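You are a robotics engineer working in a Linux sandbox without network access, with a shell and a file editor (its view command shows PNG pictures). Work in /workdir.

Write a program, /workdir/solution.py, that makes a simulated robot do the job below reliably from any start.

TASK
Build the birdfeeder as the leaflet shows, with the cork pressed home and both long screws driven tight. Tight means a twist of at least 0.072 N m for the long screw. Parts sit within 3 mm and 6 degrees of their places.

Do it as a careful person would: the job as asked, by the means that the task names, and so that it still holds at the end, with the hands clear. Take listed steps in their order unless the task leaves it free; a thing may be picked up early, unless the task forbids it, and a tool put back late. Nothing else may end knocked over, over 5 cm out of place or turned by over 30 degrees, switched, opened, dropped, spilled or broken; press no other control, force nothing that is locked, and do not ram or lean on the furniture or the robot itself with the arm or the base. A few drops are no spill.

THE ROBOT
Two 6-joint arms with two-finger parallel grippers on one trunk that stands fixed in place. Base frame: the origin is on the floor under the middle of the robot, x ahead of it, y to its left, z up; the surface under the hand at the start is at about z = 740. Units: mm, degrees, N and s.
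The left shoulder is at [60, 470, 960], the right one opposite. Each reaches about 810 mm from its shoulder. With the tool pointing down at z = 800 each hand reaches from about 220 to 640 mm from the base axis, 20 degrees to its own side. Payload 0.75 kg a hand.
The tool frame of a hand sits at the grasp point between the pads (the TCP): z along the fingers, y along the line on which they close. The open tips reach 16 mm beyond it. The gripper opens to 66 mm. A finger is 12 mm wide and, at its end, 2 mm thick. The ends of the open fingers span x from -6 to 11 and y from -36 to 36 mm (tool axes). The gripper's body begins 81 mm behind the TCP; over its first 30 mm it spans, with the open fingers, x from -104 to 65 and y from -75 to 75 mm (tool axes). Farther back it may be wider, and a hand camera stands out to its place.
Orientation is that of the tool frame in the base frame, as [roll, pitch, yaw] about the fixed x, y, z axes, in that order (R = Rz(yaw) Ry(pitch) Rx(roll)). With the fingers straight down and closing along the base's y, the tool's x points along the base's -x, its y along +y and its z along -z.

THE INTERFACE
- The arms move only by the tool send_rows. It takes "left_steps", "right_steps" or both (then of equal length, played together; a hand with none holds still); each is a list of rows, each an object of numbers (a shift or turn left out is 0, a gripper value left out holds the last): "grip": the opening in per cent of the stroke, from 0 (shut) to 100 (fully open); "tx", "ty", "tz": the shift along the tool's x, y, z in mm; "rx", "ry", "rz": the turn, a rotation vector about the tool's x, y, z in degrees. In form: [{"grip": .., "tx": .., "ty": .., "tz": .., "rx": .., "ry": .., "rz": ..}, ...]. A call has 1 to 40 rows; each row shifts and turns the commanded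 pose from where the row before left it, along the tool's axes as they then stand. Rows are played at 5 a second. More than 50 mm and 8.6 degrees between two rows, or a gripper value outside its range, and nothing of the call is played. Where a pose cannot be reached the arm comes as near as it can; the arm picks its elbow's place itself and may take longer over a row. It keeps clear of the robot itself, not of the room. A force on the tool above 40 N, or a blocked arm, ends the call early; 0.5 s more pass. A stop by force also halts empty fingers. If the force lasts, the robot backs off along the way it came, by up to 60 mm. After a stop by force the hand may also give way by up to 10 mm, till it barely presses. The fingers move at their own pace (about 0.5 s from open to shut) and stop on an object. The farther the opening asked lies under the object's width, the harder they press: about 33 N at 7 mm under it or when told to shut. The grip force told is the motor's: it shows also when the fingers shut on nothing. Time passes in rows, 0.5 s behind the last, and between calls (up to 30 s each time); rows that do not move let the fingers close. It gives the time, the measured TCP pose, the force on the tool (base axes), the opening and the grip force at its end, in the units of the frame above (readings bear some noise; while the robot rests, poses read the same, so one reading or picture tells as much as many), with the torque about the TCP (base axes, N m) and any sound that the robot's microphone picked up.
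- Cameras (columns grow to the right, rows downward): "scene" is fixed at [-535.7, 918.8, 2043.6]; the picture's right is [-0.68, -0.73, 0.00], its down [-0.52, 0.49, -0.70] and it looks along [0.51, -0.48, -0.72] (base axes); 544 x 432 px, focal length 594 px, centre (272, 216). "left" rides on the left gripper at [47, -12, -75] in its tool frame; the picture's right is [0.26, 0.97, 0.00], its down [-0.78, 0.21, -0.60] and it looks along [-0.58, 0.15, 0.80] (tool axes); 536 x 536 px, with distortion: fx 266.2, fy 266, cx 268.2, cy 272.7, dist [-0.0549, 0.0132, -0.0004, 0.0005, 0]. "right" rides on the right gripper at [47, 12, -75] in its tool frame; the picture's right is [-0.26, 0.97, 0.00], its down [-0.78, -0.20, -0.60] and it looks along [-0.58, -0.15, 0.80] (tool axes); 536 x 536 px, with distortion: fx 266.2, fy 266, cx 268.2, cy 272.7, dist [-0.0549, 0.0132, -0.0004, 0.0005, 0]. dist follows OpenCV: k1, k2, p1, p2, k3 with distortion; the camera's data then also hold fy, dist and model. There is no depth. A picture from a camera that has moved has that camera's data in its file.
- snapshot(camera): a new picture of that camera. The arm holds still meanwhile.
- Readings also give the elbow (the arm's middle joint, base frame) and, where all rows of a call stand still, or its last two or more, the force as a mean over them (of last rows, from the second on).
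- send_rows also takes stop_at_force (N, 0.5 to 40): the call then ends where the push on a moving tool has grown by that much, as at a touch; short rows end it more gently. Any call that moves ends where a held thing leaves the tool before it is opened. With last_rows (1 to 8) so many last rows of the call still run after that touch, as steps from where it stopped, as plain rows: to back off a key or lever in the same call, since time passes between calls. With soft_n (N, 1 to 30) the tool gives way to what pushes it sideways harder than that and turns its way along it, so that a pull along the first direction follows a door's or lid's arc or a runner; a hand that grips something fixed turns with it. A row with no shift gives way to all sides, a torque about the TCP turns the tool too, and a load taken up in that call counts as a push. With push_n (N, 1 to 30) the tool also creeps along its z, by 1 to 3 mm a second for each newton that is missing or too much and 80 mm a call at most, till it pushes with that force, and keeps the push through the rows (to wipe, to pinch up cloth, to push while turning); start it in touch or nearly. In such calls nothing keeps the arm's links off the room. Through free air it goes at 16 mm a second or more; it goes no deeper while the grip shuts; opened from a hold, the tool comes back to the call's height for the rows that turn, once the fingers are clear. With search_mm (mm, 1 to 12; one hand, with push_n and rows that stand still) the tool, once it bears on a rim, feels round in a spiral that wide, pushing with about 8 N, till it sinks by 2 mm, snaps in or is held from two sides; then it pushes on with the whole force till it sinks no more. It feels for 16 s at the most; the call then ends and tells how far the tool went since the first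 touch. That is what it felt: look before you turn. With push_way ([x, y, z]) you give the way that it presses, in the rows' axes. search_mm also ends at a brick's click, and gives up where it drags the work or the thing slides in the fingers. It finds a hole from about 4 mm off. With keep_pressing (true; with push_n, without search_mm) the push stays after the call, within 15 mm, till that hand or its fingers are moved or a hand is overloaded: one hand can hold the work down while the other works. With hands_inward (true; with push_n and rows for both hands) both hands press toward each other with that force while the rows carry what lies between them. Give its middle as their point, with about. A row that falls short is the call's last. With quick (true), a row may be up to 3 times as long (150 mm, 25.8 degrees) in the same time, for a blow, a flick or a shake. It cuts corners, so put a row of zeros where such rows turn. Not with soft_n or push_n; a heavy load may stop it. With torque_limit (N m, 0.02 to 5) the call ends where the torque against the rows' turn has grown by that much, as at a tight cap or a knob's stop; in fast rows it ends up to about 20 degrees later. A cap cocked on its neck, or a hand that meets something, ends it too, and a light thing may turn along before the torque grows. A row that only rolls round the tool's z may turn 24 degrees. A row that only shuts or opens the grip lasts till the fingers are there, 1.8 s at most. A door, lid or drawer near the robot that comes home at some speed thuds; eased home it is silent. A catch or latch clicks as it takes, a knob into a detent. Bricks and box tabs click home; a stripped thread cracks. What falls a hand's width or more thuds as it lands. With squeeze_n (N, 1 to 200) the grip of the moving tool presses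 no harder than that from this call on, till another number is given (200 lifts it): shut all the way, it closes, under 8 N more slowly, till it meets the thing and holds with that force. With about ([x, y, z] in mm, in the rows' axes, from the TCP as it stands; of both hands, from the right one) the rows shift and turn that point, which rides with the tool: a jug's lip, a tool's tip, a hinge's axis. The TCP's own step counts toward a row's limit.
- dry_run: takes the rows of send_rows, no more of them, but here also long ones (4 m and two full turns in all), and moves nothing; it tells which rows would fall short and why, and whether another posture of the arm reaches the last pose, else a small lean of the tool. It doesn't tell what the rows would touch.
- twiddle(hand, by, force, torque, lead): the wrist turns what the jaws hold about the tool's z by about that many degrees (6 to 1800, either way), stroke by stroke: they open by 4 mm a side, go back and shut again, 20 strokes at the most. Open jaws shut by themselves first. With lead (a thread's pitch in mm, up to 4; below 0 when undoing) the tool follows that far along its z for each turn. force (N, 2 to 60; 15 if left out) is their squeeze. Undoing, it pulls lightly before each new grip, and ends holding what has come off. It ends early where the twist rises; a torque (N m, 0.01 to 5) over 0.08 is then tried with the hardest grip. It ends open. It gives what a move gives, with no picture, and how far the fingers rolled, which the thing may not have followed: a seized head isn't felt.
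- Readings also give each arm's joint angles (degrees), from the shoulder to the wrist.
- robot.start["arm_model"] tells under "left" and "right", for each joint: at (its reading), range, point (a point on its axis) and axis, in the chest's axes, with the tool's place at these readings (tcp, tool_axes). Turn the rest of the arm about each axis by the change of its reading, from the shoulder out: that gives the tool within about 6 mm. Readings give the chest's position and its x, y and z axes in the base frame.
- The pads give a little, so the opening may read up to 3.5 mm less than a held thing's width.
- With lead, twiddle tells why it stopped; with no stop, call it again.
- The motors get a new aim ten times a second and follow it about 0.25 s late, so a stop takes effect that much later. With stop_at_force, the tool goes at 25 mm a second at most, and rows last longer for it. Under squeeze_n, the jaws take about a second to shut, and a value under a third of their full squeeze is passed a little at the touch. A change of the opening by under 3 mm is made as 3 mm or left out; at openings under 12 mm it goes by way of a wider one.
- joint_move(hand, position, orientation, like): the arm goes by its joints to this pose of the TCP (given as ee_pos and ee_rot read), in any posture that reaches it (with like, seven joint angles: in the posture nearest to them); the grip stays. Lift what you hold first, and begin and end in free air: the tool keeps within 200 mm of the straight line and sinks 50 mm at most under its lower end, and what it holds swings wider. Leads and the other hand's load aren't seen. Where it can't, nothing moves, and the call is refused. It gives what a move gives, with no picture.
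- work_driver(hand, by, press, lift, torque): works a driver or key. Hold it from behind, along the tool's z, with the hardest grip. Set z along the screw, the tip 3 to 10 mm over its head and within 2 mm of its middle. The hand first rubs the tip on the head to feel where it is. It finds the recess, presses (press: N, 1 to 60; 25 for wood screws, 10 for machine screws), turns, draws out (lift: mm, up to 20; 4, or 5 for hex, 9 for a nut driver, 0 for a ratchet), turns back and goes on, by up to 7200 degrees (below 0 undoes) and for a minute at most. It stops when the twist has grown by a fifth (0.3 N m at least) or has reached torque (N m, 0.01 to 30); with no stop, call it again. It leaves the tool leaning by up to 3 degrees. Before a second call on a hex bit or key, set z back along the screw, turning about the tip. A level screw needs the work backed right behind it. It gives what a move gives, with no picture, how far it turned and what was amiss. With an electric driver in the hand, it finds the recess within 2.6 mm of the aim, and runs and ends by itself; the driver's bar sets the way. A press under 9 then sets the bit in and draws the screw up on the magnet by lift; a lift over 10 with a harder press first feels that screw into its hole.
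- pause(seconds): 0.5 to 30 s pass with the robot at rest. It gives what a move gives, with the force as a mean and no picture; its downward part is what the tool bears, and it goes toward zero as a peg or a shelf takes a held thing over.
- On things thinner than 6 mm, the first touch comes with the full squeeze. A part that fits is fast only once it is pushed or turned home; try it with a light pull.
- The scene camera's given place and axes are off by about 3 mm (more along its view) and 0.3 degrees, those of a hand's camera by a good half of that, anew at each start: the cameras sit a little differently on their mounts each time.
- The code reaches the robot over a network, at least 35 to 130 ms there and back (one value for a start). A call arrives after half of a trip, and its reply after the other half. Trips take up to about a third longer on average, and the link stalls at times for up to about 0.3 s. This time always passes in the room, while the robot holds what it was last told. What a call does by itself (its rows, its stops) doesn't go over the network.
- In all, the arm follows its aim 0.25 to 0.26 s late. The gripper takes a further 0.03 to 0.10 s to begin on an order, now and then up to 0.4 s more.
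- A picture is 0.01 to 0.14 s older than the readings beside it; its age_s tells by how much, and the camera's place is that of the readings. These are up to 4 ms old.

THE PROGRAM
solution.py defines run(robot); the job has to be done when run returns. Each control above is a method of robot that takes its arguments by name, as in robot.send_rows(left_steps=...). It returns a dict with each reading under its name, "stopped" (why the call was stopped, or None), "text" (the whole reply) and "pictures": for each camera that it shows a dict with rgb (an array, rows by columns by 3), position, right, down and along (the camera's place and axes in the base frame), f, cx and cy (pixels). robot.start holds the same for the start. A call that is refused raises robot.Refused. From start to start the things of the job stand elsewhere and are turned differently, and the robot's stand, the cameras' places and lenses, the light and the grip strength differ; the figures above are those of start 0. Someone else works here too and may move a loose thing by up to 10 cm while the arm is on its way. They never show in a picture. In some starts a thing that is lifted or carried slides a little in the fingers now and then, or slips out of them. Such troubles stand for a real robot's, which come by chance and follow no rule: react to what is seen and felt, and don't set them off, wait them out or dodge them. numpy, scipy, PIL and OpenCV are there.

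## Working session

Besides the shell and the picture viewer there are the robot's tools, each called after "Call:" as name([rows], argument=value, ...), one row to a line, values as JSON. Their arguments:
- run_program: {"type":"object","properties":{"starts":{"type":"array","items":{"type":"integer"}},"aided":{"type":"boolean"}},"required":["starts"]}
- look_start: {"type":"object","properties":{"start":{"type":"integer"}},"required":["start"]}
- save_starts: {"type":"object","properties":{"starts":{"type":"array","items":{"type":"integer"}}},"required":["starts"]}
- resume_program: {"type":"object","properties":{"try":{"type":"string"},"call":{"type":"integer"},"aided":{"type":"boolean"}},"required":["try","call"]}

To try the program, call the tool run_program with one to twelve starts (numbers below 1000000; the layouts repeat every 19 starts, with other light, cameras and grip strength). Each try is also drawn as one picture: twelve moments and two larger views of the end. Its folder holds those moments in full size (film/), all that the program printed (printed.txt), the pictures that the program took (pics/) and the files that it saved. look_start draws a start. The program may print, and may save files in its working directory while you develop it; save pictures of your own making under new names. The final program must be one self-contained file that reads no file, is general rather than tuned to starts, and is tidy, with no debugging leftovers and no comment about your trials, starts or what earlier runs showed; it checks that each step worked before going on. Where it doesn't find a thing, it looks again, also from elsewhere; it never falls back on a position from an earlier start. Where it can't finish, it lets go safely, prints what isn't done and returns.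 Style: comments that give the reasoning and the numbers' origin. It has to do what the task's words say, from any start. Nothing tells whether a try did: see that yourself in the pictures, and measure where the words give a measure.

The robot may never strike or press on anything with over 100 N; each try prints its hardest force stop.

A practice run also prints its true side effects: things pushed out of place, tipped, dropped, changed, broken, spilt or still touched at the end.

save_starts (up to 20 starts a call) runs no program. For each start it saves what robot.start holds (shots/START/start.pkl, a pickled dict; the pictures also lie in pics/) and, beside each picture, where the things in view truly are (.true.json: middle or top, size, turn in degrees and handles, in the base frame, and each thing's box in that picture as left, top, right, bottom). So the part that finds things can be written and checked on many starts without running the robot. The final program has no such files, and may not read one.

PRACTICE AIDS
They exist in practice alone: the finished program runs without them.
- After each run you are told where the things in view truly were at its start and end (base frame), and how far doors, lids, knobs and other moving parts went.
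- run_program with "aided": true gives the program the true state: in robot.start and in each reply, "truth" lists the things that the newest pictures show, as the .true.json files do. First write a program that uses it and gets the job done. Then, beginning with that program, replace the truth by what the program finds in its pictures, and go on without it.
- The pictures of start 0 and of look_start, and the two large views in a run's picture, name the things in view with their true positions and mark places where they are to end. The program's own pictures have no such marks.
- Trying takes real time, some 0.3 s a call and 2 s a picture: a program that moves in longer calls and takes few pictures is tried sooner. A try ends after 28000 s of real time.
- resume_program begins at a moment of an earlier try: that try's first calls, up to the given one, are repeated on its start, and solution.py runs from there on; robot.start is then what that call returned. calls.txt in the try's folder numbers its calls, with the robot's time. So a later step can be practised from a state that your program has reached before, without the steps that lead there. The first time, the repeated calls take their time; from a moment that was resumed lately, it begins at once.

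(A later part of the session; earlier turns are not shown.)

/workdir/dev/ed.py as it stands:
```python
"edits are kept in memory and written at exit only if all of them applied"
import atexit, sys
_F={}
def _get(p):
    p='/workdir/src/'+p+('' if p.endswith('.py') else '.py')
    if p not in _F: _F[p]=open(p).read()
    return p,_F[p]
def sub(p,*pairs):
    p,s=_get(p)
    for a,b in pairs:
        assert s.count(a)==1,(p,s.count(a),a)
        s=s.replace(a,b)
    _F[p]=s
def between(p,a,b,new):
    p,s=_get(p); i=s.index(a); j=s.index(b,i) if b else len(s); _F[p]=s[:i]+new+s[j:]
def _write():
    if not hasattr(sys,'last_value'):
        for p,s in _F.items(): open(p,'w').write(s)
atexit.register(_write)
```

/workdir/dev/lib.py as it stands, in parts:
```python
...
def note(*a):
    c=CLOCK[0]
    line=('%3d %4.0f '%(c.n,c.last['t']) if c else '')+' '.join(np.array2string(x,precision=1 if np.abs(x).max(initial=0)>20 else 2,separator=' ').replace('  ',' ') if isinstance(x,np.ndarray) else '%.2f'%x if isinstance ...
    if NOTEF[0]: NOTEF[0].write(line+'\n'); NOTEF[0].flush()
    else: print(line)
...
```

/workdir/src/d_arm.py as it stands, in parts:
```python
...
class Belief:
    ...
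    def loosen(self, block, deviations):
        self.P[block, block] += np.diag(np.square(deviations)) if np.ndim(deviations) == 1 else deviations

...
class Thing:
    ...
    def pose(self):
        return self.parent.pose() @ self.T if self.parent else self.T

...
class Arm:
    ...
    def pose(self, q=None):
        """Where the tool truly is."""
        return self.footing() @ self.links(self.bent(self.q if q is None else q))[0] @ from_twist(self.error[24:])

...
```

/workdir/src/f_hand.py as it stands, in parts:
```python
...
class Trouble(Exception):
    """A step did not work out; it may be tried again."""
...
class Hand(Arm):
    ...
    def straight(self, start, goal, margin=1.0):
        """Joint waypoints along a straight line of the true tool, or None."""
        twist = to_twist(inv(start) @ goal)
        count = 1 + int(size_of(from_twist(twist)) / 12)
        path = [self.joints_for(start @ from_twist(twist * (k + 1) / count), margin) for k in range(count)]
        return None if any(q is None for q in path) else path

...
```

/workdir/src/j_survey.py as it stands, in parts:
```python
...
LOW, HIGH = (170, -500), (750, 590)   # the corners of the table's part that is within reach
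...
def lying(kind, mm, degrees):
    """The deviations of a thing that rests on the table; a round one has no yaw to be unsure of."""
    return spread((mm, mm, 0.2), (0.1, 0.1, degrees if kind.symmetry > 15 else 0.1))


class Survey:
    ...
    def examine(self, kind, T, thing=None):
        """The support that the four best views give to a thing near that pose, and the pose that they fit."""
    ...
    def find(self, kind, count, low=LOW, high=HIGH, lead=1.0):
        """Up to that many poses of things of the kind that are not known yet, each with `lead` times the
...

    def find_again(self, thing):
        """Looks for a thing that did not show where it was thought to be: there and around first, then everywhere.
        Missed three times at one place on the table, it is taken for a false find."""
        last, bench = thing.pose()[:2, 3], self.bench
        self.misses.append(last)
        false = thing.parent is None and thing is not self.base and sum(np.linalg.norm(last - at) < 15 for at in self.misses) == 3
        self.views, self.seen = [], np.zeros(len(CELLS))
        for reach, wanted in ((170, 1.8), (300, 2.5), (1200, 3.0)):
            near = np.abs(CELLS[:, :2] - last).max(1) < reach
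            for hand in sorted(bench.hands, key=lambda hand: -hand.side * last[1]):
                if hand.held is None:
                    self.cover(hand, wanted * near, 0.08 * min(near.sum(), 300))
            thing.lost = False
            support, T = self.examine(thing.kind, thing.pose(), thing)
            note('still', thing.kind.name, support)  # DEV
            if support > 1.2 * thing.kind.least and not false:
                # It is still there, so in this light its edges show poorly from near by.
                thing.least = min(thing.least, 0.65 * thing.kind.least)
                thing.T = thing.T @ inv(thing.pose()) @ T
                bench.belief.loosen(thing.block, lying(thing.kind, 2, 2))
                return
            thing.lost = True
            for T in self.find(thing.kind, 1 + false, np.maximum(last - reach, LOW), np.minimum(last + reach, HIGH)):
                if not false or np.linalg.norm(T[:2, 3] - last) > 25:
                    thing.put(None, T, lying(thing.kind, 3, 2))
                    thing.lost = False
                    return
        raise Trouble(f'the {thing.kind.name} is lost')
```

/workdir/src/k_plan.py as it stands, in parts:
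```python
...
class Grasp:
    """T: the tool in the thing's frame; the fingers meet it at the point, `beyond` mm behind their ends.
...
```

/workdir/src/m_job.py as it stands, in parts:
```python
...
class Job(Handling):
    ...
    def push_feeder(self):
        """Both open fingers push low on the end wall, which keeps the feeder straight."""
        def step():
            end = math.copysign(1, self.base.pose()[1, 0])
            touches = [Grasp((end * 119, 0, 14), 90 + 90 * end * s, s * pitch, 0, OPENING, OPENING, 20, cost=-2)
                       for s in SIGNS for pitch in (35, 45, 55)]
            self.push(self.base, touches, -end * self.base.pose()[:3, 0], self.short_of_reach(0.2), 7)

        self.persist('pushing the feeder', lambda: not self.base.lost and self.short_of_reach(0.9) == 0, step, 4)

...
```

```bash
cd /workdir; python dev/tr.py 054_start148 60 330 "feeder perch@" | cut -c1-230 | grep -v "^[0-9]* send  ||" | head -60; grep "still" runs/043_start129/notes.txt | head -5
```

```text
62 snap  see lr wedge MOVED 412 > 549 [-0.31 -0.08 0.6 -1.35 -1.16 0.19];  off [ 1.6 0.8 30.3 -1.2 -1.1 0.4] sd [0.13 0.12 0.13 0.27 0.25 0.09] 
66 snap  see lr wedge MOVED 599 > 700 [-1.09 -0.2 -0.59 -0.32 1.15 -0.09];  off [ 2.25 -1.47 10.39 -2.8 -1.57 -0.21] sd [0.15 0.11 0.16 0.27 0.23 0.09] 
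71 snap  off [ 0.44 -0.48 1.82 0.19 0.25 -0.02] sd [0.11 0.09 0.11 0.2 0.18 0.07];  splay 0.00 
77 snap  see lr wedge MOVED 416 > 536 [ 0.55 -0.49 0.63 -1.63 0.28 0.23]; seated? wedge [0.63 0.73 1.5 ] [ 0.53 -0.57 0.64 -1.67 0.29 0.23]; seated? wedge [0.63 0.73 1.5 ] [ 0.53 
80 snap  slide cork 120 7 [-0. -6.] 
82 snap  slide cork 155 8 [-0. -6.] 
84 send grip cork 32.20 [ 0.02 0.68 0.35 -0.2 0.01 -0.06] 
95 snap  slide cork 132 18 [ -0. -62.]; ===== the base; way 5.31 [328. 60.] []; drag left 3.95 [ 41.5 -71. 34.5] 14 
98 snap  slide base 979 415 [6. 0.] 
100 snap  slide base 499 218 [-6. -0.] 
102 send grip base 7.50 [ 0.54 0.17 2.08 -0.05 0.25 0.1 ] 
110 snap  slide base 992 408 [6. 0.]; dragged [329.7 59.9 740. ] 90.74; ===== the perch; plan perch left cost 3.97 grasp [0. 0. 0.] goal [423.8 61. 756. ] 90.74 0 
114 snap ===== the perch 
120 snap still perch 0.33; find perch 0.5325618 0.31 [445.6 292.8 746. ] 85.85; plan perch left cost 3.96 grasp [0. 0. 0.] goal [423.8 61.1 755.9] 90.76 0 
122 snap ===== the perch 
128 snap still perch 0.29; find perch 0.5444856 0.30 [442.2 292.8 746. ] 85.43; plan perch left cost 3.98 grasp [0. 0. 0.] goal [423.8 61.1 756. ] 90.77 0 
131 snap ===== the perch 
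137 snap still perch 0.33; find perch 0.56685907 0.33 [442.6 292.4 746. ] 85.16 
147 snap still perch 0.34; find perch 0.6011379 0.36 [443. 292.6 746. ] 86.01 
181 snap still perch 0.34; find perch 0.6051256 0.34 [442.5 292.5 746. ] 85.80; TROUBLE the perch the perch is lost; ===== the perch 
187 snap still perch 0.30; find perch 0.5858467 0.31 [442.2 292.6 746. ] 84.97; plan perch left cost 3.97 grasp [0. 0. 0.] goal [423.7 61.1 755.9] 90.76 0 
190 snap  slide perch 121 121 [6. 0.] 
193 snap  see l perch MOVED 0 > 392 [ 0.18 -0.9 -0.02 0. -0. 0.58];  slide perch 229 208 [6. 0.] 
195 send grip perch 10.70 [-0.32 1.05 -0.21 -0.26 -0.01 0.06] || fee(275 340 746 y-89 t34) fee(444 295 746 y-94 t34)
197 snap  slide perch 136 132 [10. 0.] || fee(275 340 746 y-89 t34) fee(443 296 770 y-94 t34)
201 snap  slide perch 307 291 [6. 0.];  off [-0.1 4.6 31.4 0.1 -0. 0. ] sd [0.42 0.11 0.25 1.67 0.14 0.11] 
204 snap  slide perch 305 290 [6. 0.];  off [-5.26 2.17 16.89 0.24 2.26 -0.54] sd [0.31 0.1 0.2 1.67 0.11 0.09] 
208 snap  see lr perch MOVED 321 > 389 [-1.45 -0.06 0.4 -0. -0.72 0.09];  slide perch 286 269 [-6. -0.];  off [-2.66 -0.26 2.84 0.18 -0.91 0.07] sd [0.52 0.14 0.33 2.24 0.17 0.15] 
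214 snap  slide perch 399 392 [-10. -0.]; seated? perch [0.24 0.45 0.32] [-0.3 0.35 -0.13 0.01 0.14 -0.06]; seated? perch [0.24 0.45 0.32] [-0.3 0.35 -0.13 0.01 0.14 -0.06]; ===== 
216 snap  slide perch 191 186 [6. 0.] 
218 snap ===== the perch 
225 snap still perch 0.21; find perch 0.5396504 0.27 [297.7 288.3 746. ] 98.18; plan perch left cost 7.00 grasp [-16. 0. 0.] goal [235.7 59.1 755.9] 90.99 0 
227 snap  slide perch 176 153 [6. 0.] 
229 snap  slide perch 209 195 [6. 0.] 
233 send grip perch 10.50 [-0.37 0.3 2.14 -0.19 -0.15 0.09] || fee(300 291 746 y-83 t102) fee(425 64 756 y-89 t36)
235 snap  slide perch 135 128 [6. 0.] 
239 snap  slide perch 283 280 [6. 0.];  off [ 0.1 -9.8 31.6 -0.1 -0. 0.2] sd [0.29 0.14 0.19 1.67 0.13 0.13] 
242 snap  slide perch 377 360 [6. 0.];  off [-4.28 -5.11 16.9 0.15 2.16 0.53] sd [0.22 0.12 0.15 1.67 0.1 0.11] 
245 snap  slide perch 215 203 [-6. -0.];  off [-1.8 -0.25 0.61 0.35 -0.26 0.2 ] sd [0.23 0.11 0.14 1.67 0.09 0.1 ];  splay 0.00 
251 snap  slide perch 205 206 [-10. -0.]; seated? perch [0.24 0.17 0.13] [-0.35 0.16 0.04 0.01 0.12 0.03]; seated? perch [0.24 0.17 0.13] [-0.35 0.16 0.04 0.01 0.12 0.03]; ===== t 
256 snap  slide gable 169 68 [-0. -6.] 
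258 snap  slide gable 135 18 [ -0. -10.] 
261 send grip gable 17.60 [-0.92 -1.12 -0.12 0.26 0. 0.07] 
267 snap  off [ 0.2 1.6 30.1 -0.3 0.6 0.1] sd [0.32 0.16 0.13 0.12 0.21 0.07] 
271 snap  off [-1.35 -1.36 16.19 -4.32 3.05 -0.17] sd [0.25 0.13 0.12 0.1 0.16 0.06] 
275 snap  off [-0.5 0.19 0.24 0.08 -0.28 0.39] sd [0.24 0.12 0.12 0.09 0.15 0.06];  splay 0.00 || fee(239 62 756 y-90 t124) fee(427 62 756 y-90 t34)
281 snap seated? gable [0.47 0.04 0.16] [-0.19 0.01 -0.01 0.12 0.04 0.24]; seated? gable [0.47 0.04 0.16] [-0.19 0.01 -0.01 0.12 0.04 0.24]; ===== the gable; plan gable left cost  
284 snap  slide gable 188 85 [0. 6.] 
286 snap  slide gable 186 59 [0. 6.] 
288 send grip gable 17.60 [ 1.48 -0.81 -0.85 -0.15 0.11 0.08] 
297 snap  off [ 0.2 -2.3 30.4 0.1 0. -0.2] sd [0.24 0.18 0.14 0.13 0.15 0.07] 
301 snap  off [-4.16 -5.39 16.6 -3.95 3.21 -0.02] sd [0.2 0.14 0.13 0.11 0.13 0.06] 
305 snap  see lr gable MOVED 330 > 390 [ 0.48 0.99 0.26 0.68 -0.32 0.1 ];  off [ 0.12 0.21 0.83 0.58 -0.38 0.03] sd [0.32 0.24 0.15 0.17 0.2 0.1 ];  splay 0.00 
311 snap seated? gable [0.29 0.2 0.14] [-0.33 0.2 0.11 -0.08 -0.03 0.06]; seated? gable [0.29 0.2 0.14] [-0.33 0.2 0.11 -0.08 -0.03 0.06]; ===== the pane; plan pane left cost 0.14 
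317 send grip pane 2.00 [-1.2 0.29 -0.63 0.23 0.21 -0.03] 
323 snap  off [-0.6 -2. 95. 0. -0. 0.1] sd [0.48 0.13 0.25 0.09 0.28 0.11] 
327 snap  off [-8.7 2.6 85.2 -0.1 5.7 -0.1] sd [0.39 0.12 0.2 0.08 0.21 0.09] 
330 snap  see lr gable MOVED 207 > 311 [ 0.16 -0.35 -0.12 0.13 0.6 -0.27];  see lr gable MOVED 213 > 624 [ 0.47 0.37 0.08 -0.07 -1.36 -0.41];  off [ 2.3 -0.8 54.9 0.1 -0.3 -0.2] s 
 81  226 still cork 0.04
154  400 still perch 0.45
162  417 still perch 0.37
170  433 still perch 0.40
177  447 still perch 0.46
```

```bash
cd /workdir; cat > tmp/e.py <<'EOF'
exec(open('dev/ed.py').read())
between('j_survey.py',"            thing.lost = False\n            support, T","        raise Trouble(f'the {thing.kind.name} is lost')",'''            if self.spot(thing, false, np.maximum(last - reach, LOW), np.minimum(last + reach, HIGH)):
                if np.linalg.norm(thing.pose()[:2, 3] - last) < 8:
                    # It was there all along, so in this light its edges show poorly from near by.
                    thing.least = min(thing.least, max(0.65 * thing.kind.least, 0.18))
                return
''')
sub('j_survey.py',("""    def find_again(self, thing):
""","""    def spot(self, thing, false, low, high):
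        \"\"\"Whether the views show a lost thing where it was, unless that place is false, or else on the table within
        the bounds. A thing that left the fingers was last in the air, where chance gives it a support of 0.25.\"\"\"
        last, thing.lost = thing.pose(), False
        support, T = self.examine(thing.kind, last, thing)
        note('still', thing.kind.name, support)  # DEV
        if support > max(1.2 * thing.kind.least, 0.34 * (thing.parent is None)) and not false:
            thing.T = thing.T @ inv(last) @ T
            self.bench.belief.loosen(thing.block, lying(thing.kind, 2, 2))
            return True
        thing.lost = True
        for T in self.find(thing.kind, 1 + false, low, high):
            if not false or np.linalg.norm((T - last)[:2, 3]) > 25:
                thing.put(None, T, lying(thing.kind, 3, 2))
                thing.lost = False
                return True
        return False

    def find_again(self, thing):
"""))
sub('m_job.py',("""        \"\"\"Both open fingers push low on the end wall, which keeps the feeder straight.\"\"\"
""","""        \"\"\"Both open fingers push low on the end wall, which keeps the feeder straight. Beside a rack they
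        have to be closer together, or higher up.\"\"\"
"""),("""            touches = [Grasp((end * 119, 0, 14), 90 + 90 * end * s, s * pitch, 0, OPENING, OPENING, 20, cost=-2)
                       for s in SIGNS for pitch in (35, 45, 55)]
""","""            touches = [Grasp((end * 119, 0, z), 90 + 90 * end * s, s * pitch, 0, width, width, 20, cost=z / 3 - width / 10)
                       for s in SIGNS for pitch in (25, 35, 45, 55) for width in (OPENING, 45, 25) for z in (14, 21)]
"""))
EOF
python tmp/e.py; tail -32 src/j_survey.py | head -3; grep -n "=====\|TROUBLE" runs/054_start148/notes.txt | tail -14 | tr '\n' ';'
```

```text
        support, T = self.examine(thing.kind, last, thing)
        note('still', thing.kind.name, support)  # DEV
        if support > max(1.2 * thing.kind.least, 0.34 * (thing.parent is None)) and not false:
314:367  856 ===== the roof;348:395  922 ===== the cork;377:424  992 ===== pressing the cork;396:438 1022 ===== the hanger;433:472 1102 ===== the screw;615:616 1448 TROUBLE the screw the screw does not go in;616:617 1451 ===== the screw;642:633 1484 TROUBLE the screw the screw sticks;643:634 1486 ===== the screw;752:714 1653 ===== the screw;813:761 1759 ===== pushing the feeder;838:777 1811 ===== driving a screw;868:799 1866 ===== driving a screw;893:819 1920 ===== putting the driver away;
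```

```bash
cd /workdir; python dev/tr.py 054_start148 455 715 "long screw,hanger,roof" | cut -c1-215 | sed 's/ sd \[[^]]*\]//; s/ see [rl]* //g' | head -120
```

```text
455 snap  || han(1 -1 171 y0 t0) roo(0 0 113 y0 t0)
456 snap  off [ 1.74 -0.46 6.37 -0.16 0.01 -0.15] 
457 send  go 4 [-0.12 1.45 0.18 0.03 -0.09 -0.17] || han(1 -0 169 y0 t0) roo(0 0 113 y0 t0)
458 send  go 4 [-1.63 1.23 2.16 0.25 0.41 -0.17] || han(0 0 171 y0 t0) roo(0 0 113 y0 t0)
459 send  go 4 [ 2. -0.69 -2.16 -0.08 -0.28 0. ] || han(2 -2 166 y0 t0) roo(0 0 113 y0 t0)
460 send  go -2 [-1.23 0.74 2.76 0.25 0.41 -0.09] || han(-0 -1 165 y0 t0) roo(-1 0 113 y0 t0)
461 send  go 4 [ 0.59 -0.41 0.24 -0.07 -0.09 0.07] || han(1 -1 169 y0 t1) roo(0 0 113 y0 t0)
462 send  go -2 [-1.74 0.84 3.02 0.15 0.31 -0.1 ] || han(-1 0 165 y0 t0) roo(-1 0 113 y0 t0)
463 send  go 4 [-0.62 0.58 1.9 0.14 0.2 0.04] || han(-0 -1 170 y0 t0) roo(-1 0 113 y0 t0)
464 send  go -2 [-1.24 0.51 2.82 0.16 0.51 -0.06] || han(-0 -1 165 y0 t0) roo(-2 0 113 y0 t0)
466 snap  off [ 0.41 -0.5 0.57 0. 0.45 -0. ] 
467 send  || han(-0 -1 165 y0 t0) roo(-1 0 113 y0 t0)
469 send  || han(1 -1 165 y0 t0) roo(0 0 113 y0 t0)
472 snap seated? hanger [1.17 1.09 0.54] [ 1.14 -0.9 0.48 0.16 -0.03 -0.27]; seated? hanger [1.17 1.09 0.54] [ 1.14 -0.9 0.48 0.16 -0.03 -0.27]; ===== the screw; plan screw right  
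476 snap screw block MOVED 242 > 306 [ 0.23 -0.03 0.47 0.07 -0.02 0.07] 
478 send grip screw 2.90 [ 0.35 0.14 0.96 0.25 0.14 -0.11] 
481 send  || lon(76 -1 225 y-90 t1) han(1 -1 165 y0 t0) roo(0 0 113 y0 t0)
482 send  || lon(76 -1 224 y-89 t1) han(1 -1 165 y0 t0) roo(0 0 113 y0 t0)
484 snap  off [ 0.7 6.9 142.2 3.6 -0.1 -0. ] 
485 send  go 124.90 [ 1.08 0.36 0.14 0.08 -0.19 0.3 ] || lon(74 -2 208 y-89 t3) han(1 -1 165 y0 t0) roo(0 0 113 y0 t0)
487 snap  off [ 1.9 0. 125.4 -0.4 -0.4 0.3] 
488 send  go 124.90 [-0.17 0.32 -1.03 0.1 -0.25 -0.07];  holes [-0.76 0.77] [ 0.31 -0.2 ] || lon(74 -1 207 y-89 t3) han(1 -1 165 y0 t0) roo(0 0 113 y0 t0)
489 send  go 114.40 [-1.15 -2.95 5.81 -0.6 -0.03 -0.2 ] || lon(72 -0 203 y-90 t3) han(-2 -1 165 y0 t0) roo(-3 0 113 y0 t0)
490 send  go 120.51 [-1.12 -1.97 1.85 -0.34 0.14 0.24] || lon(72 -1 205 y-89 t3) han(-0 -1 165 y0 t0) roo(0 0 113 y0 t0)
491 send  go 114.40 [-1.94 -3.97 5.64 -0.78 0.2 -0.19] || lon(71 -0 203 y-89 t4) han(-2 -1 166 y0 t0) roo(-3 0 113 y0 t0)
492 send  || lon(71 1 207 y-90 t3) han(-0 -1 165 y0 t0) roo(0 0 113 y0 t0)
493 send  go 124.90 [ 0.64 1.36 -1.3 0.32 -0.06 0.01] || lon(75 -2 207 y-89 t3) han(-0 -1 165 y0 t0) roo(0 0 113 y0 t0)
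495 snap  off [ 1.5 4.3 123.8 1.8 -0.1 0. ] 
496 send  go 124.90 [ 0.43 -1.2 0.96 -0.08 0.06 0.02] || lon(72 -2 209 y-89 t4) han(-0 -1 165 y0 t0) roo(0 0 113 y0 t0)
497 send  go 124.90 [ 0.7 -0.79 0.74 -0.08 -0.01 0.09] || lon(73 -2 209 y-89 t4) han(-0 -1 165 y0 t0) roo(0 0 113 y0 t0)
498 send  go 124.90 [ 0.1 0.19 -0.93 0.02 0.04 -0.07];  holes [-0.75 0.75] [ 0.29 -0.21] || lon(73 -2 207 y-89 t4) han(-0 -1 165 y0 t0) roo(0 0 113 y0 t0)
499 send  go 114.40 [ 0.15 -1.78 5.29 -0.6 0.1 -0.16] || lon(72 -2 203 y-89 t5) han(-1 -1 165 y0 t0) roo(-2 0 113 y0 t0)
500 send  go 119.99 [-0.54 -0.66 -0.36 0.11 -0.05 0.03] || lon(72 -1 203 y-89 t4) han(-1 -1 165 y0 t0) roo(-1 0 113 y0 t0)
501 send  go 114.40 [-0.91 -3.29 5.49 -0.63 -0.01 -0.43] || lon(71 -1 203 y-89 t5) han(-3 -1 165 y0 t0) roo(-3 0 113 y0 t0)
502 send  || lon(71 -0 208 y-90 t5) han(-1 -1 165 y0 t0) roo(-1 0 113 y0 t0)
504 send  go 124.90 [ 1.09 0.87 0.01 0.1 -0.11 -0.05] || lon(74 -2 208 y-89 t4) han(-1 -1 165 y0 t0) roo(-1 0 113 y0 t0)
506 snap  off [ 1.9 -1.8 124.8 -1.7 -0.2 -0. ] 
507 send  go 124.90 [ 1.36 1.54 -1.35 0.13 -0.27 -0.01] || lon(76 -2 207 y-89 t3) han(-1 -1 165 y0 t0) roo(-1 0 113 y0 t0)
508 send  go 124.90 [-0.79 -0.08 1.56 -0.14 -0.01 -0.13] || lon(74 -1 210 y-89 t3) han(-1 -1 165 y0 t0) roo(-1 0 113 y0 t0)
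509 send  go 124.90 [ 0.39 0.59 0.33 -0.03 -0.04 0.18];  holes [-0.74 0.73] [ 0.29 -0.22] || lon(75 -2 208 y-89 t3) han(-1 -1 165 y0 t0) roo(-1 0 113 y0 t0)
510 send  go 114.40 [-0.52 -3.29 5.38 -0.67 -0.03 -0.14] || lon(72 -1 203 y-89 t3) han(-3 -1 165 y0 t0) roo(-3 0 113 y0 t0)
511 send  go 120.08 [-0.81 0.75 -0.64 0.17 -0.01 0.25] || lon(75 -1 203 y-88 t2) han(-1 -1 165 y0 t0) roo(-1 0 113 y0 t0)
512 send  go 114.40 [-1.59 -2.76 5.17 -0.55 0.09 -0.09] || lon(72 -0 203 y-89 t3) han(-0 -1 165 y0 t0) roo(-1 0 113 y0 t0)
513 send  || lon(72 -0 207 y-89 t3) han(-1 -1 165 y0 t0) roo(-1 0 113 y0 t0)
514 send  go 124.90 [-0.37 0.35 -0.37 0.06 0.18 -0.23] || lon(75 -1 208 y-89 t2) han(-1 -1 165 y0 t0) roo(-1 0 113 y0 t0)
516 snap  off [ 0.6 4.3 124.8 1.8 0.1 -0.2] 
517 send  go 124.90 [ 1.04 -0.26 -0.45 0.12 0.12 0.11];  holes [-0.73 0.71] [ 0.29 -0.23] || lon(73 -3 208 y-88 t4) han(-1 -1 165 y0 t0) roo(-1 0 113 y0 t0)
518 send  go 114.40 [ 1.53 -2.64 4.83 -0.63 -0.15 -0.01] || lon(71 -3 203 y-89 t5) han(-2 -1 165 y0 t0) roo(-2 0 113 y0 t0)
519 send  go 119.53 [ 0.81 -0.38 -0.02 0. -0.1 0.18] || lon(73 -2 203 y-88 t4) han(-0 -1 165 y0 t0) roo(0 0 113 y0 t0)
520 send  go 114.40 [-1.01 -2.75 4.65 -0.56 0.3 0.19] || lon(71 -1 203 y-88 t5) han(-1 -1 165 y0 t0) roo(-1 0 113 y0 t0)
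521 send  || lon(71 -0 208 y-88 t5) han(-0 -1 165 y0 t0) roo(0 0 113 y0 t0)
522 send  go 124.90 [-1.56 2.25 -1.93 0.23 0.16 -0.15] || lon(75 -0 206 y-89 t4) han(-0 -1 165 y0 t0) roo(0 0 113 y0 t0)
524 snap screw MOVED 161 > 217 [ 0.52 0.16 -2.32 0.2 -0.3 0.01];  off [ 0. 2.4 120.9 0.3 -0.2 -0.2] 
525 send  go 124.90 [ 1.21 0.65 0.82 -0.09 -0.2 -0.04];  holes [-0.72 0.7 ] [ 0.28 -0.23] || lon(74 -2 212 y-88 t4) han(-0 -1 165 y0 t0) roo(0 0 113 y0 t0)
526 send  go 114.40 [ 0.31 -1.26 2.47 -0.28 -0.01 0.16] || lon(73 -2 203 y-88 t5) han(-1 -1 165 y0 t0) roo(-1 0 113 y0 t0)
527 send  go 117.17 [ 0.57 -0.56 0.09 -0.01 -0.24 0.04] || lon(73 -1 203 y-88 t4) han(-0 -1 165 y0 t0) roo(-1 0 113 y0 t0)
528 send  go 114.40 [-0.32 -1.22 2.4 -0.29 -0. -0.03] || lon(72 -1 203 y-88 t5) han(-2 -1 165 y0 t0) roo(-2 0 113 y0 t0)
529 join  || lon(73 -1 203 y-88 t5) han(-1 -1 165 y0 t0) roo(-1 0 113 y0 t0)
530 send  go 104.50 [-1.17 -4.56 12.38 -1.16 0.1 -0.38] || lon(70 -0 203 y-89 t5) han(-2 -1 165 y0 t0) roo(-2 0 113 y0 t0)
531 send  go 104.50 [-1.77 -5.36 12.31 -1.42 0.39 -0.24] || lon(70 -0 203 y-88 t5) han(-1 -1 165 y0 t0) roo(-1 0 113 y0 t0)
532 send  go 104.50 [-1.69 -5.54 12.26 -1.72 0.49 -0.37] || lon(70 -0 203 y-89 t6) han(-1 -1 165 y0 t0) roo(-1 0 113 y0 t0)
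534 snap  off [ -0.5 -8.9 117.3 -3.9 0.4 -0.4] 
535 send  go 104.50 [-0.63 -6.83 12.77 -1.74 0.39 -0.41] || lon(70 -0 203 y-88 t4) han(1 -1 165 y0 t0) roo(1 -0 113 y0 t0)
536 send  go 104.50 [-0.49 -5.86 12.58 -1.75 0.33 -0.53] || lon(71 -1 203 y-88 t4) han(-0 -1 165 y0 t0) roo(0 0 113 y0 t0)
537 send  go 104.50 [-0.72 -6.02 12.51 -1.86 0.35 -0.72] || lon(70 -1 203 y-88 t4) han(-0 -1 165 y0 t0) roo(-1 0 113 y0 t0)
538 send  go 94.00 [-1.5 -9.7 22.9 -3.1 1. -0.5] || lon(70 -1 203 y-88 t4) han(-1 -1 165 y0 t0) roo(-1 0 113 y0 t0)
539 send  go 104.50 [-0.91 -7.55 12.59 -2.03 0.42 -0.37] || lon(70 -0 203 y-88 t3) han(1 -0 165 y0 t0) roo(1 -0 113 y0 t0)
540 send  go 104.50 [-1.05 -6.24 12.8 -2.12 0.5 -0.43] || lon(72 -0 203 y-88 t3) han(2 -0 165 y0 t0) roo(2 -0 113 y0 t0)
541 send  go 104.50 [-0.49 -6.72 12.28 -2.11 0.48 -0.23] || lon(71 -1 203 y-88 t3) han(0 0 165 y0 t0) roo(0 0 113 y0 t0)
543 snap roof MOVED 858 > 1117 [-0.66 -0.75 -0.25 -0.03 0.02 0.26]; hanger MOVED 514 > 659 [-0.37 0.3 0.02 -0.06 0.02 0.75];  off [ 0.2 -3.2 117. -0.6 0.3 -0.3] sd 
544 send  go 104.50 [-0.7 -4.74 12.33 -1.92 0.38 -0.26] || lon(72 -1 203 y-89 t4) han(0 0 165 y0 t0) roo(0 1 113 y0 t0)
545 send  go 104.50 [-0.81 -5.36 12.35 -2.11 0.46 -0.21] || lon(72 -1 203 y-89 t4) han(0 0 165 y0 t0) roo(-1 1 113 y0 t0)
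546 join  || lon(71 -1 203 y-88 t5) han(-2 0 165 y0 t0) roo(-2 1 113 y0 t0)
547 send  go 104.50 [-1.03 -6.36 12.46 -2.22 0.48 -0.3 ] || lon(71 -0 203 y-89 t4) han(-1 0 165 y0 t0) roo(-1 1 113 y0 t0)
548 send  go 94.00 [ -2.6 -11. 22.9 -3.4 1.3 -0.4] || lon(70 -0 203 y-89 t2) han(-1 0 165 y0 t0) roo(-1 1 113 y0 t0)
549 send  go 104.50 [-2.45 -6.61 11.97 -2.01 0.6 -0.46] || lon(72 1 203 y-89 t2) han(0 0 165 y0 t0) roo(-1 1 113 y0 t0)
550 send  go 104.50 [-1.79 -6.65 11.88 -2.12 0.54 -0.47] || lon(72 -0 203 y-89 t2) han(0 0 165 y0 t0) roo(-1 1 113 y0 t0)
551 send  go 104.50 [-1.32 -6.98 11.77 -2.41 0.56 -0.34] || lon(72 -0 203 y-89 t2) han(-1 0 165 y0 t0) roo(-1 1 113 y0 t0)
553 snap  off [ -0.8 -2.9 116.6 -0.7 0.7 -0.4] 
554 send  go 104.50 [-1.91 -5.09 11.79 -2.35 0.6 -0.44] || lon(73 -0 203 y-89 t3) han(-1 0 165 y0 t0) roo(-1 1 113 y0 t0)
555 send  go 104.50 [-0.31 -6.63 11.87 -2.37 0.41 -0.32] || lon(72 -1 203 y-89 t3) han(-1 0 165 y0 t0) roo(-1 1 113 y0 t0)
556 send  go 104.50 [-0.98 -7.26 11.71 -2.14 0.7 -0.22] || lon(71 -0 203 y-89 t2) han(-1 0 165 y0 t0) roo(-1 1 113 y0 t0)
557 send  go 94.00 [-4.4 -9.9 22.3 -3.5 1.5 -0.5] || lon(71 1 203 y-89 t2) han(-1 0 165 y0 t0) roo(-1 1 113 y0 t0)
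558 send  go 104.50 [-3.49 -6.37 11.45 -2.23 0.85 -0.55] || lon(72 1 203 y-89 t2) han(-1 0 165 y0 t0) roo(-1 1 113 y0 t0)
559 send  go 104.50 [-2.86 -6.08 11.12 -2.2 0.95 -0.19] 
560 join  || lon(72 1 203 y-89 t3) han(-1 0 165 y0 t0) roo(-1 1 113 y0 t0)
561 send  go 104.50 [-2.75 -6.56 11.16 -2.02 0.95 -0.41] || lon(71 -0 203 y-89 t2) han(-1 0 165 y0 t0) roo(-1 1 113 y0 t0)
563 snap  off [ -0.8 -2. 116.1 -0. 0.3 -0.4] 
564 send  go 104.50 [-2.48 -5.88 11.34 -2.03 1.01 -0.29] || lon(72 -0 203 y-89 t2) han(-1 0 165 y0 t0) roo(-1 1 113 y0 t0)
565 send  go 104.50 [-1.92 -6.43 11.33 -2.05 0.84 -0.36] 
566 send  go 104.50 [-1.44 -6.55 11.31 -2.25 0.79 -0.27] 
567 send  go 94.00 [-3.3 -8.4 21.4 -3.1 1.2 -0.8] || lon(72 1 203 y-89 t2) han(-1 0 165 y0 t0) roo(-1 1 113 y0 t0)
568 send  go 104.50 [-2.83 -4.99 10.84 -2.06 0.84 -0.55] || lon(72 1 203 y-89 t3) han(-1 0 165 y0 t0) roo(-1 1 113 y0 t0)
569 send  go 104.50 [-2.6 -4.87 10.73 -2.14 0.9 -0.42] || lon(73 -0 203 y-89 t3) han(-1 0 165 y0 t0) roo(-1 1 113 y0 t0)
570 send  go 104.50 [-2.51 -4.25 10.61 -1.95 0.82 -0.46] 
572 snap  off [ -1. -4.3 115.2 -2.4 0.4 -0.4] 
573 send  go 104.50 [-1.62 -5.27 10.35 -2.09 0.7 -0.22] || lon(72 -0 203 y-89 t3) han(-1 0 165 y0 t0) roo(-1 1 113 y0 t0)
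574 send  go 104.50 [-1.85 -4.57 10.26 -2.09 0.76 -0.29] || lon(73 -0 203 y-89 t3) han(-1 0 165 y0 t0) roo(-1 1 113 y0 t0)
575 send  go 104.50 [-2.11 -5.34 10.17 -2.21 0.66 -0.43] || lon(72 -0 203 y-88 t3) han(-1 0 165 y0 t0) roo(-1 1 113 y0 t0)
576 send  go 94.00 [-2.8 -8.3 20.6 -3.3 1.3 -0.7] || lon(72 -0 203 y-89 t3) han(-1 0 165 y0 t0) roo(-1 1 113 y0 t0)
577 join  || lon(71 -1 203 y-89 t3) han(-1 0 165 y0 t0) roo(-1 1 113 y0 t0)
578 send  go 104.50 [-1.97 -5.72 9.91 -1.52 0.53 -0.32] || lon(71 -0 203 y-89 t2) han(-1 0 165 y0 t0) roo(-1 1 113 y0 t0)
579 send  go 104.50 [-1.83 -5.91 9.9 -1.62 0.53 -0.21] || lon(71 -0 203 y-88 t2) han(-1 0 165 y0 t0) roo(-1 1 113 y0 t0)
580 send  go 104.50 [-2.88 -6.36 9.83 -1.72 0.61 -0.38] || lon(71 1 203 y-88 t2) han(-1 0 165 y0 t0) roo(-1 1 113 y0 t0)
582 snap  off [ -0.8 -2.4 114.4 0. -0. -0.5] 
583 send  go 104.50 [-1.98 -4.77 9.38 -1.63 0.49 -0.54] || lon(72 -0 203 y-88 t3) han(-1 0 165 y0 t0) roo(-1 1 113 y0 t0)
584 send  go 104.50 [-1.34 -6.03 9.31 -1.84 0.51 -0.52] || lon(71 -0 203 y-88 t2) han(-1 0 165 y0 t0) roo(-1 1 113 y0 t0)
585 send  go 104.50 [-1.9 -7.48 9.46 -1.91 0.56 -0.2 ] || lon(71 1 203 y-89 t2) han(-1 0 165 y0 t0) roo(-1 1 113 y0 t0)
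586 send  go 94.00 [-1.87 -9.48 19.71 -2.98 0.99 -0.16] || lon(71 -0 203 y-89 t2) han(-1 0 165 y0 t0) roo(-1 1 113 y0 t0)
587 send  go 104.50 [ 1.77 -6.6 9.06 -1.75 0.37 -0.07] || lon(71 -2 203 y-89 t3) han(-1 0 165 y0 t0) roo(-1 1 113 y0 t0)
588 send  go 104.50 [ 0.16 -5.59 8.95 -1.83 0.49 -0.11] || lon(72 -1 203 y-88 t3) han(-1 0 165 y0 t0) roo(-1 1 113 y0 t0)
589 send  go 104.50 [ 1.34 -5.23 8.84 -1.85 0.26 -0.19] || lon(72 -1 203 y-88 t4) han(-1 0 165 y0 t0) roo(-1 1 113 y0 t0)
591 snap screw MOVED 167 > 236 [-4.02 0.93 -2.51 0.52 1.99 0.02];  off [ -1.5 -3.2 111.2 -1.3 2.2 -0.2] 
592 send  go 104.50 [-0.61 -3.06 6.18 -1.4 0.46 -0.27] || lon(73 -0 203 y-88 t4) han(-1 0 165 y0 t0) roo(-1 1 113 y0 t0)
593 send  go 104.50 [-1.85 -4.2 6.09 -1.5 0.53 -0.34] || lon(72 1 203 y-88 t3) han(-1 0 165 y0 t0) roo(-1 1 113 y0 t0)
594 join  || lon(72 -0 203 y-88 t4) han(-2 0 165 y0 t0) roo(-2 1 113 y0 t0)
595 send  go 104.50 [-0.45 -3.84 6.26 -1.7 0.43 -0.17] || lon(73 -0 203 y-88 t4) han(-1 0 165 y0 t0) roo(-1 1 113 y0 t0)
596 send  go 94.00 [-2.85 -6.99 16.41 -2.74 1.16 -0.44] || lon(72 -0 203 y-88 t3) han(-1 0 165 y0 t0) roo(-1 1 113 y0 t0)
597 send  go 104.50 [-1.29 -3.35 5.68 -1.36 0.22 -0.56] || lon(72 1 203 y-88 t4) han(-1 0 165 y0 t0) roo(-1 1 113 y0 t0)
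598 send  go 104.50 [-1.42 -3.95 5.64 -1.46 0.62 0.1 ] || lon(72 -0 203 y-88 t5) han(-1 0 165 y0 t0) roo(-1 1 113 y0 t0)
```

```bash
cd /workdir; awk '$1>=472 && $1<=507' runs/054_start148/notes.txt | grep "screw\|watch\|off" | cut -c1-170; cat dev/ov.py | head -30
```

```text
472 1102 ===== the screw
472 1102 plan screw right cost 0.80 grasp [ 31.3 -31.3 86. ]  goal [330.9 -15.3 755.9] 179.95 58
474 1111   see r screw block  237 [ 0.22 -0.62 -0.65 -0.03 -0.02 -0.34]
474 1111   see r screw  130 [-0.22 0.25 -0.63 -0.3 -0.13 -0.06]
476 1114   see r screw block MOVED 242 > 306 [ 0.23 -0.03 0.47 0.07 -0.02 0.07]
476 1114   see r screw  137 [-0.09 0.05 0.12 -0.04 -0.04 0.02]
478 1118 grip screw 2.90 [ 0.35 0.14 0.96 0.25 0.14 -0.11]
482 1134 watch left 15 [0.85 0.88 0.9 ]
484 1134   see lr screw  238 [-0.27 6.76 -0.18 3.65 0.17 -0.08]
484 1134   off [ 0.7  6.9 142.2  3.6 -0.1 -0. ] sd [0.29 0.39 0.4 0.36 0.21 1.01]
487 1141   see lr screw  212 [ 0.2 -0.63 -0.09 -0.37 -0.11 0. ]
487 1141   off [ 1.9  0. 125.4 -0.4 -0.4  0.3] sd [0.23 0.45 0.36 0.37 0.16 1.23]
495 1156   see lr screw  199 [-0.08 2.87 -0.2  1.61 0.04 0. ]
495 1156   off [ 1.5  4.3 123.8  1.8 -0.1  0. ] sd [0.26 0.34 0.34 0.32 0.17 1.41]
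506 1176   see lr screw  203 [-0.09 -3.35 -0.03 -1.75 0.04 0. ]
506 1176   off [ 1.9 -1.8 124.8 -1.7 -0.2 -0. ] sd [0.24 0.41 0.37 0.33 0.16 1.58]
"python dev/ov.py RUN n1,n2 [zoom] [names] -> tmp/a.png: fitted edges over the pictures, cropped to the last thing fitted"
exec(open('/workdir/dev/sv.py').read())
run=glob.glob('/workdir/runs/'+sys.argv[1]+'*')[0]; L=load(run); F=[]
with open(run+'/fits.pk','rb') as f:
    while True:
        try: F.append(pickle.load(f))
        except EOFError: break
first=int(open(run+'/notes.txt').readline().split()[0]) if L[0][2]['t']>0 else 0
K={k.name:k for k in globals().values() if isinstance(k,Kind)}
size=int(sys.argv[3]) if len(sys.argv)>3 else 700
both=len(sys.argv)>4
from fake import Fake
b=Bench(Fake(globals(),0)); ims=[]
for n in map(int,sys.argv[2].split(',')):
    (nm,p),=unpack(L[n-first][2])['pictures'].items(); h=getattr(b,nm); h.lens=Lens(p)
    v=View(h,p,h.q,66); v.blocked[:]=0
    fits=[(K[k].shape,T if T is not None else E) for m,k,E,T in F if m==n]
    px=v.lens.project(apply(fits[-1][1],fits[-1][0].corners)) if fits else np.array([[0,0],[536,536.]])
    c=(px.min(0)+px.max(0))/2; r=min(max(np.ptp(px,axis=0).max()/2+25,60),268); c=np.clip(c,r,536-r); sc=size/(2*r)
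    M=np.array([[-sc,0,size/2+sc*c[0]],[0,-sc,size/2+sc*c[1]]])
    raw=cv2.warpAffine(np.asarray(p['rgb'])[:,:,::-1],M,(size,size),flags=cv2.INTER_CUBIC)
    g=np.percentile(raw,97); raw=(np.clip(raw/max(g,60),0,1)**.7*255).astype(np.uint8); im=raw.copy()
    for i,(sh,T) in enumerate(fits):
        rows=v.visible(sh,T,[f for j,f in enumerate(fits) if j!=i])
        for u,w in v.lens.project(apply(T,rows[:,:3]))@M[:,:2].T+M[:,2]:
            cv2.circle(im,(int(round(u)),int(round(w))),1,[(0,255,255),(255,255,0),(0,255,0),(255,0,255)][(len(fits)-1-i)%4],-1)
    cv2.putText(im,f'{n} {nm}',(3,16),0,.6,(0,255,255)); ims+=[raw,im] if both else [im]
sheet(ims,min(len(ims),max(1,1500//size)),'/workdir/tmp/a.png')
```

```bash
cd /workdir && cat tmp/cfg.json && ls runs | tail -5 && wc -l src/*.py
```

```text
{"troubles":8}
054_start148
054_start149
054_start150
054_start151
054_start152
   110 src/a_geom.py
   145 src/b_shape.py
   144 src/c_parts.py
   258 src/d_arm.py
   231 src/e_view.py
   180 src/f_hand.py
    83 src/g_space.py
   160 src/h_bench.py
   127 src/i_find.py
   238 src/j_survey.py
   292 src/k_plan.py
   416 src/l_moves.py
   444 src/m_job.py
  2828 total
```

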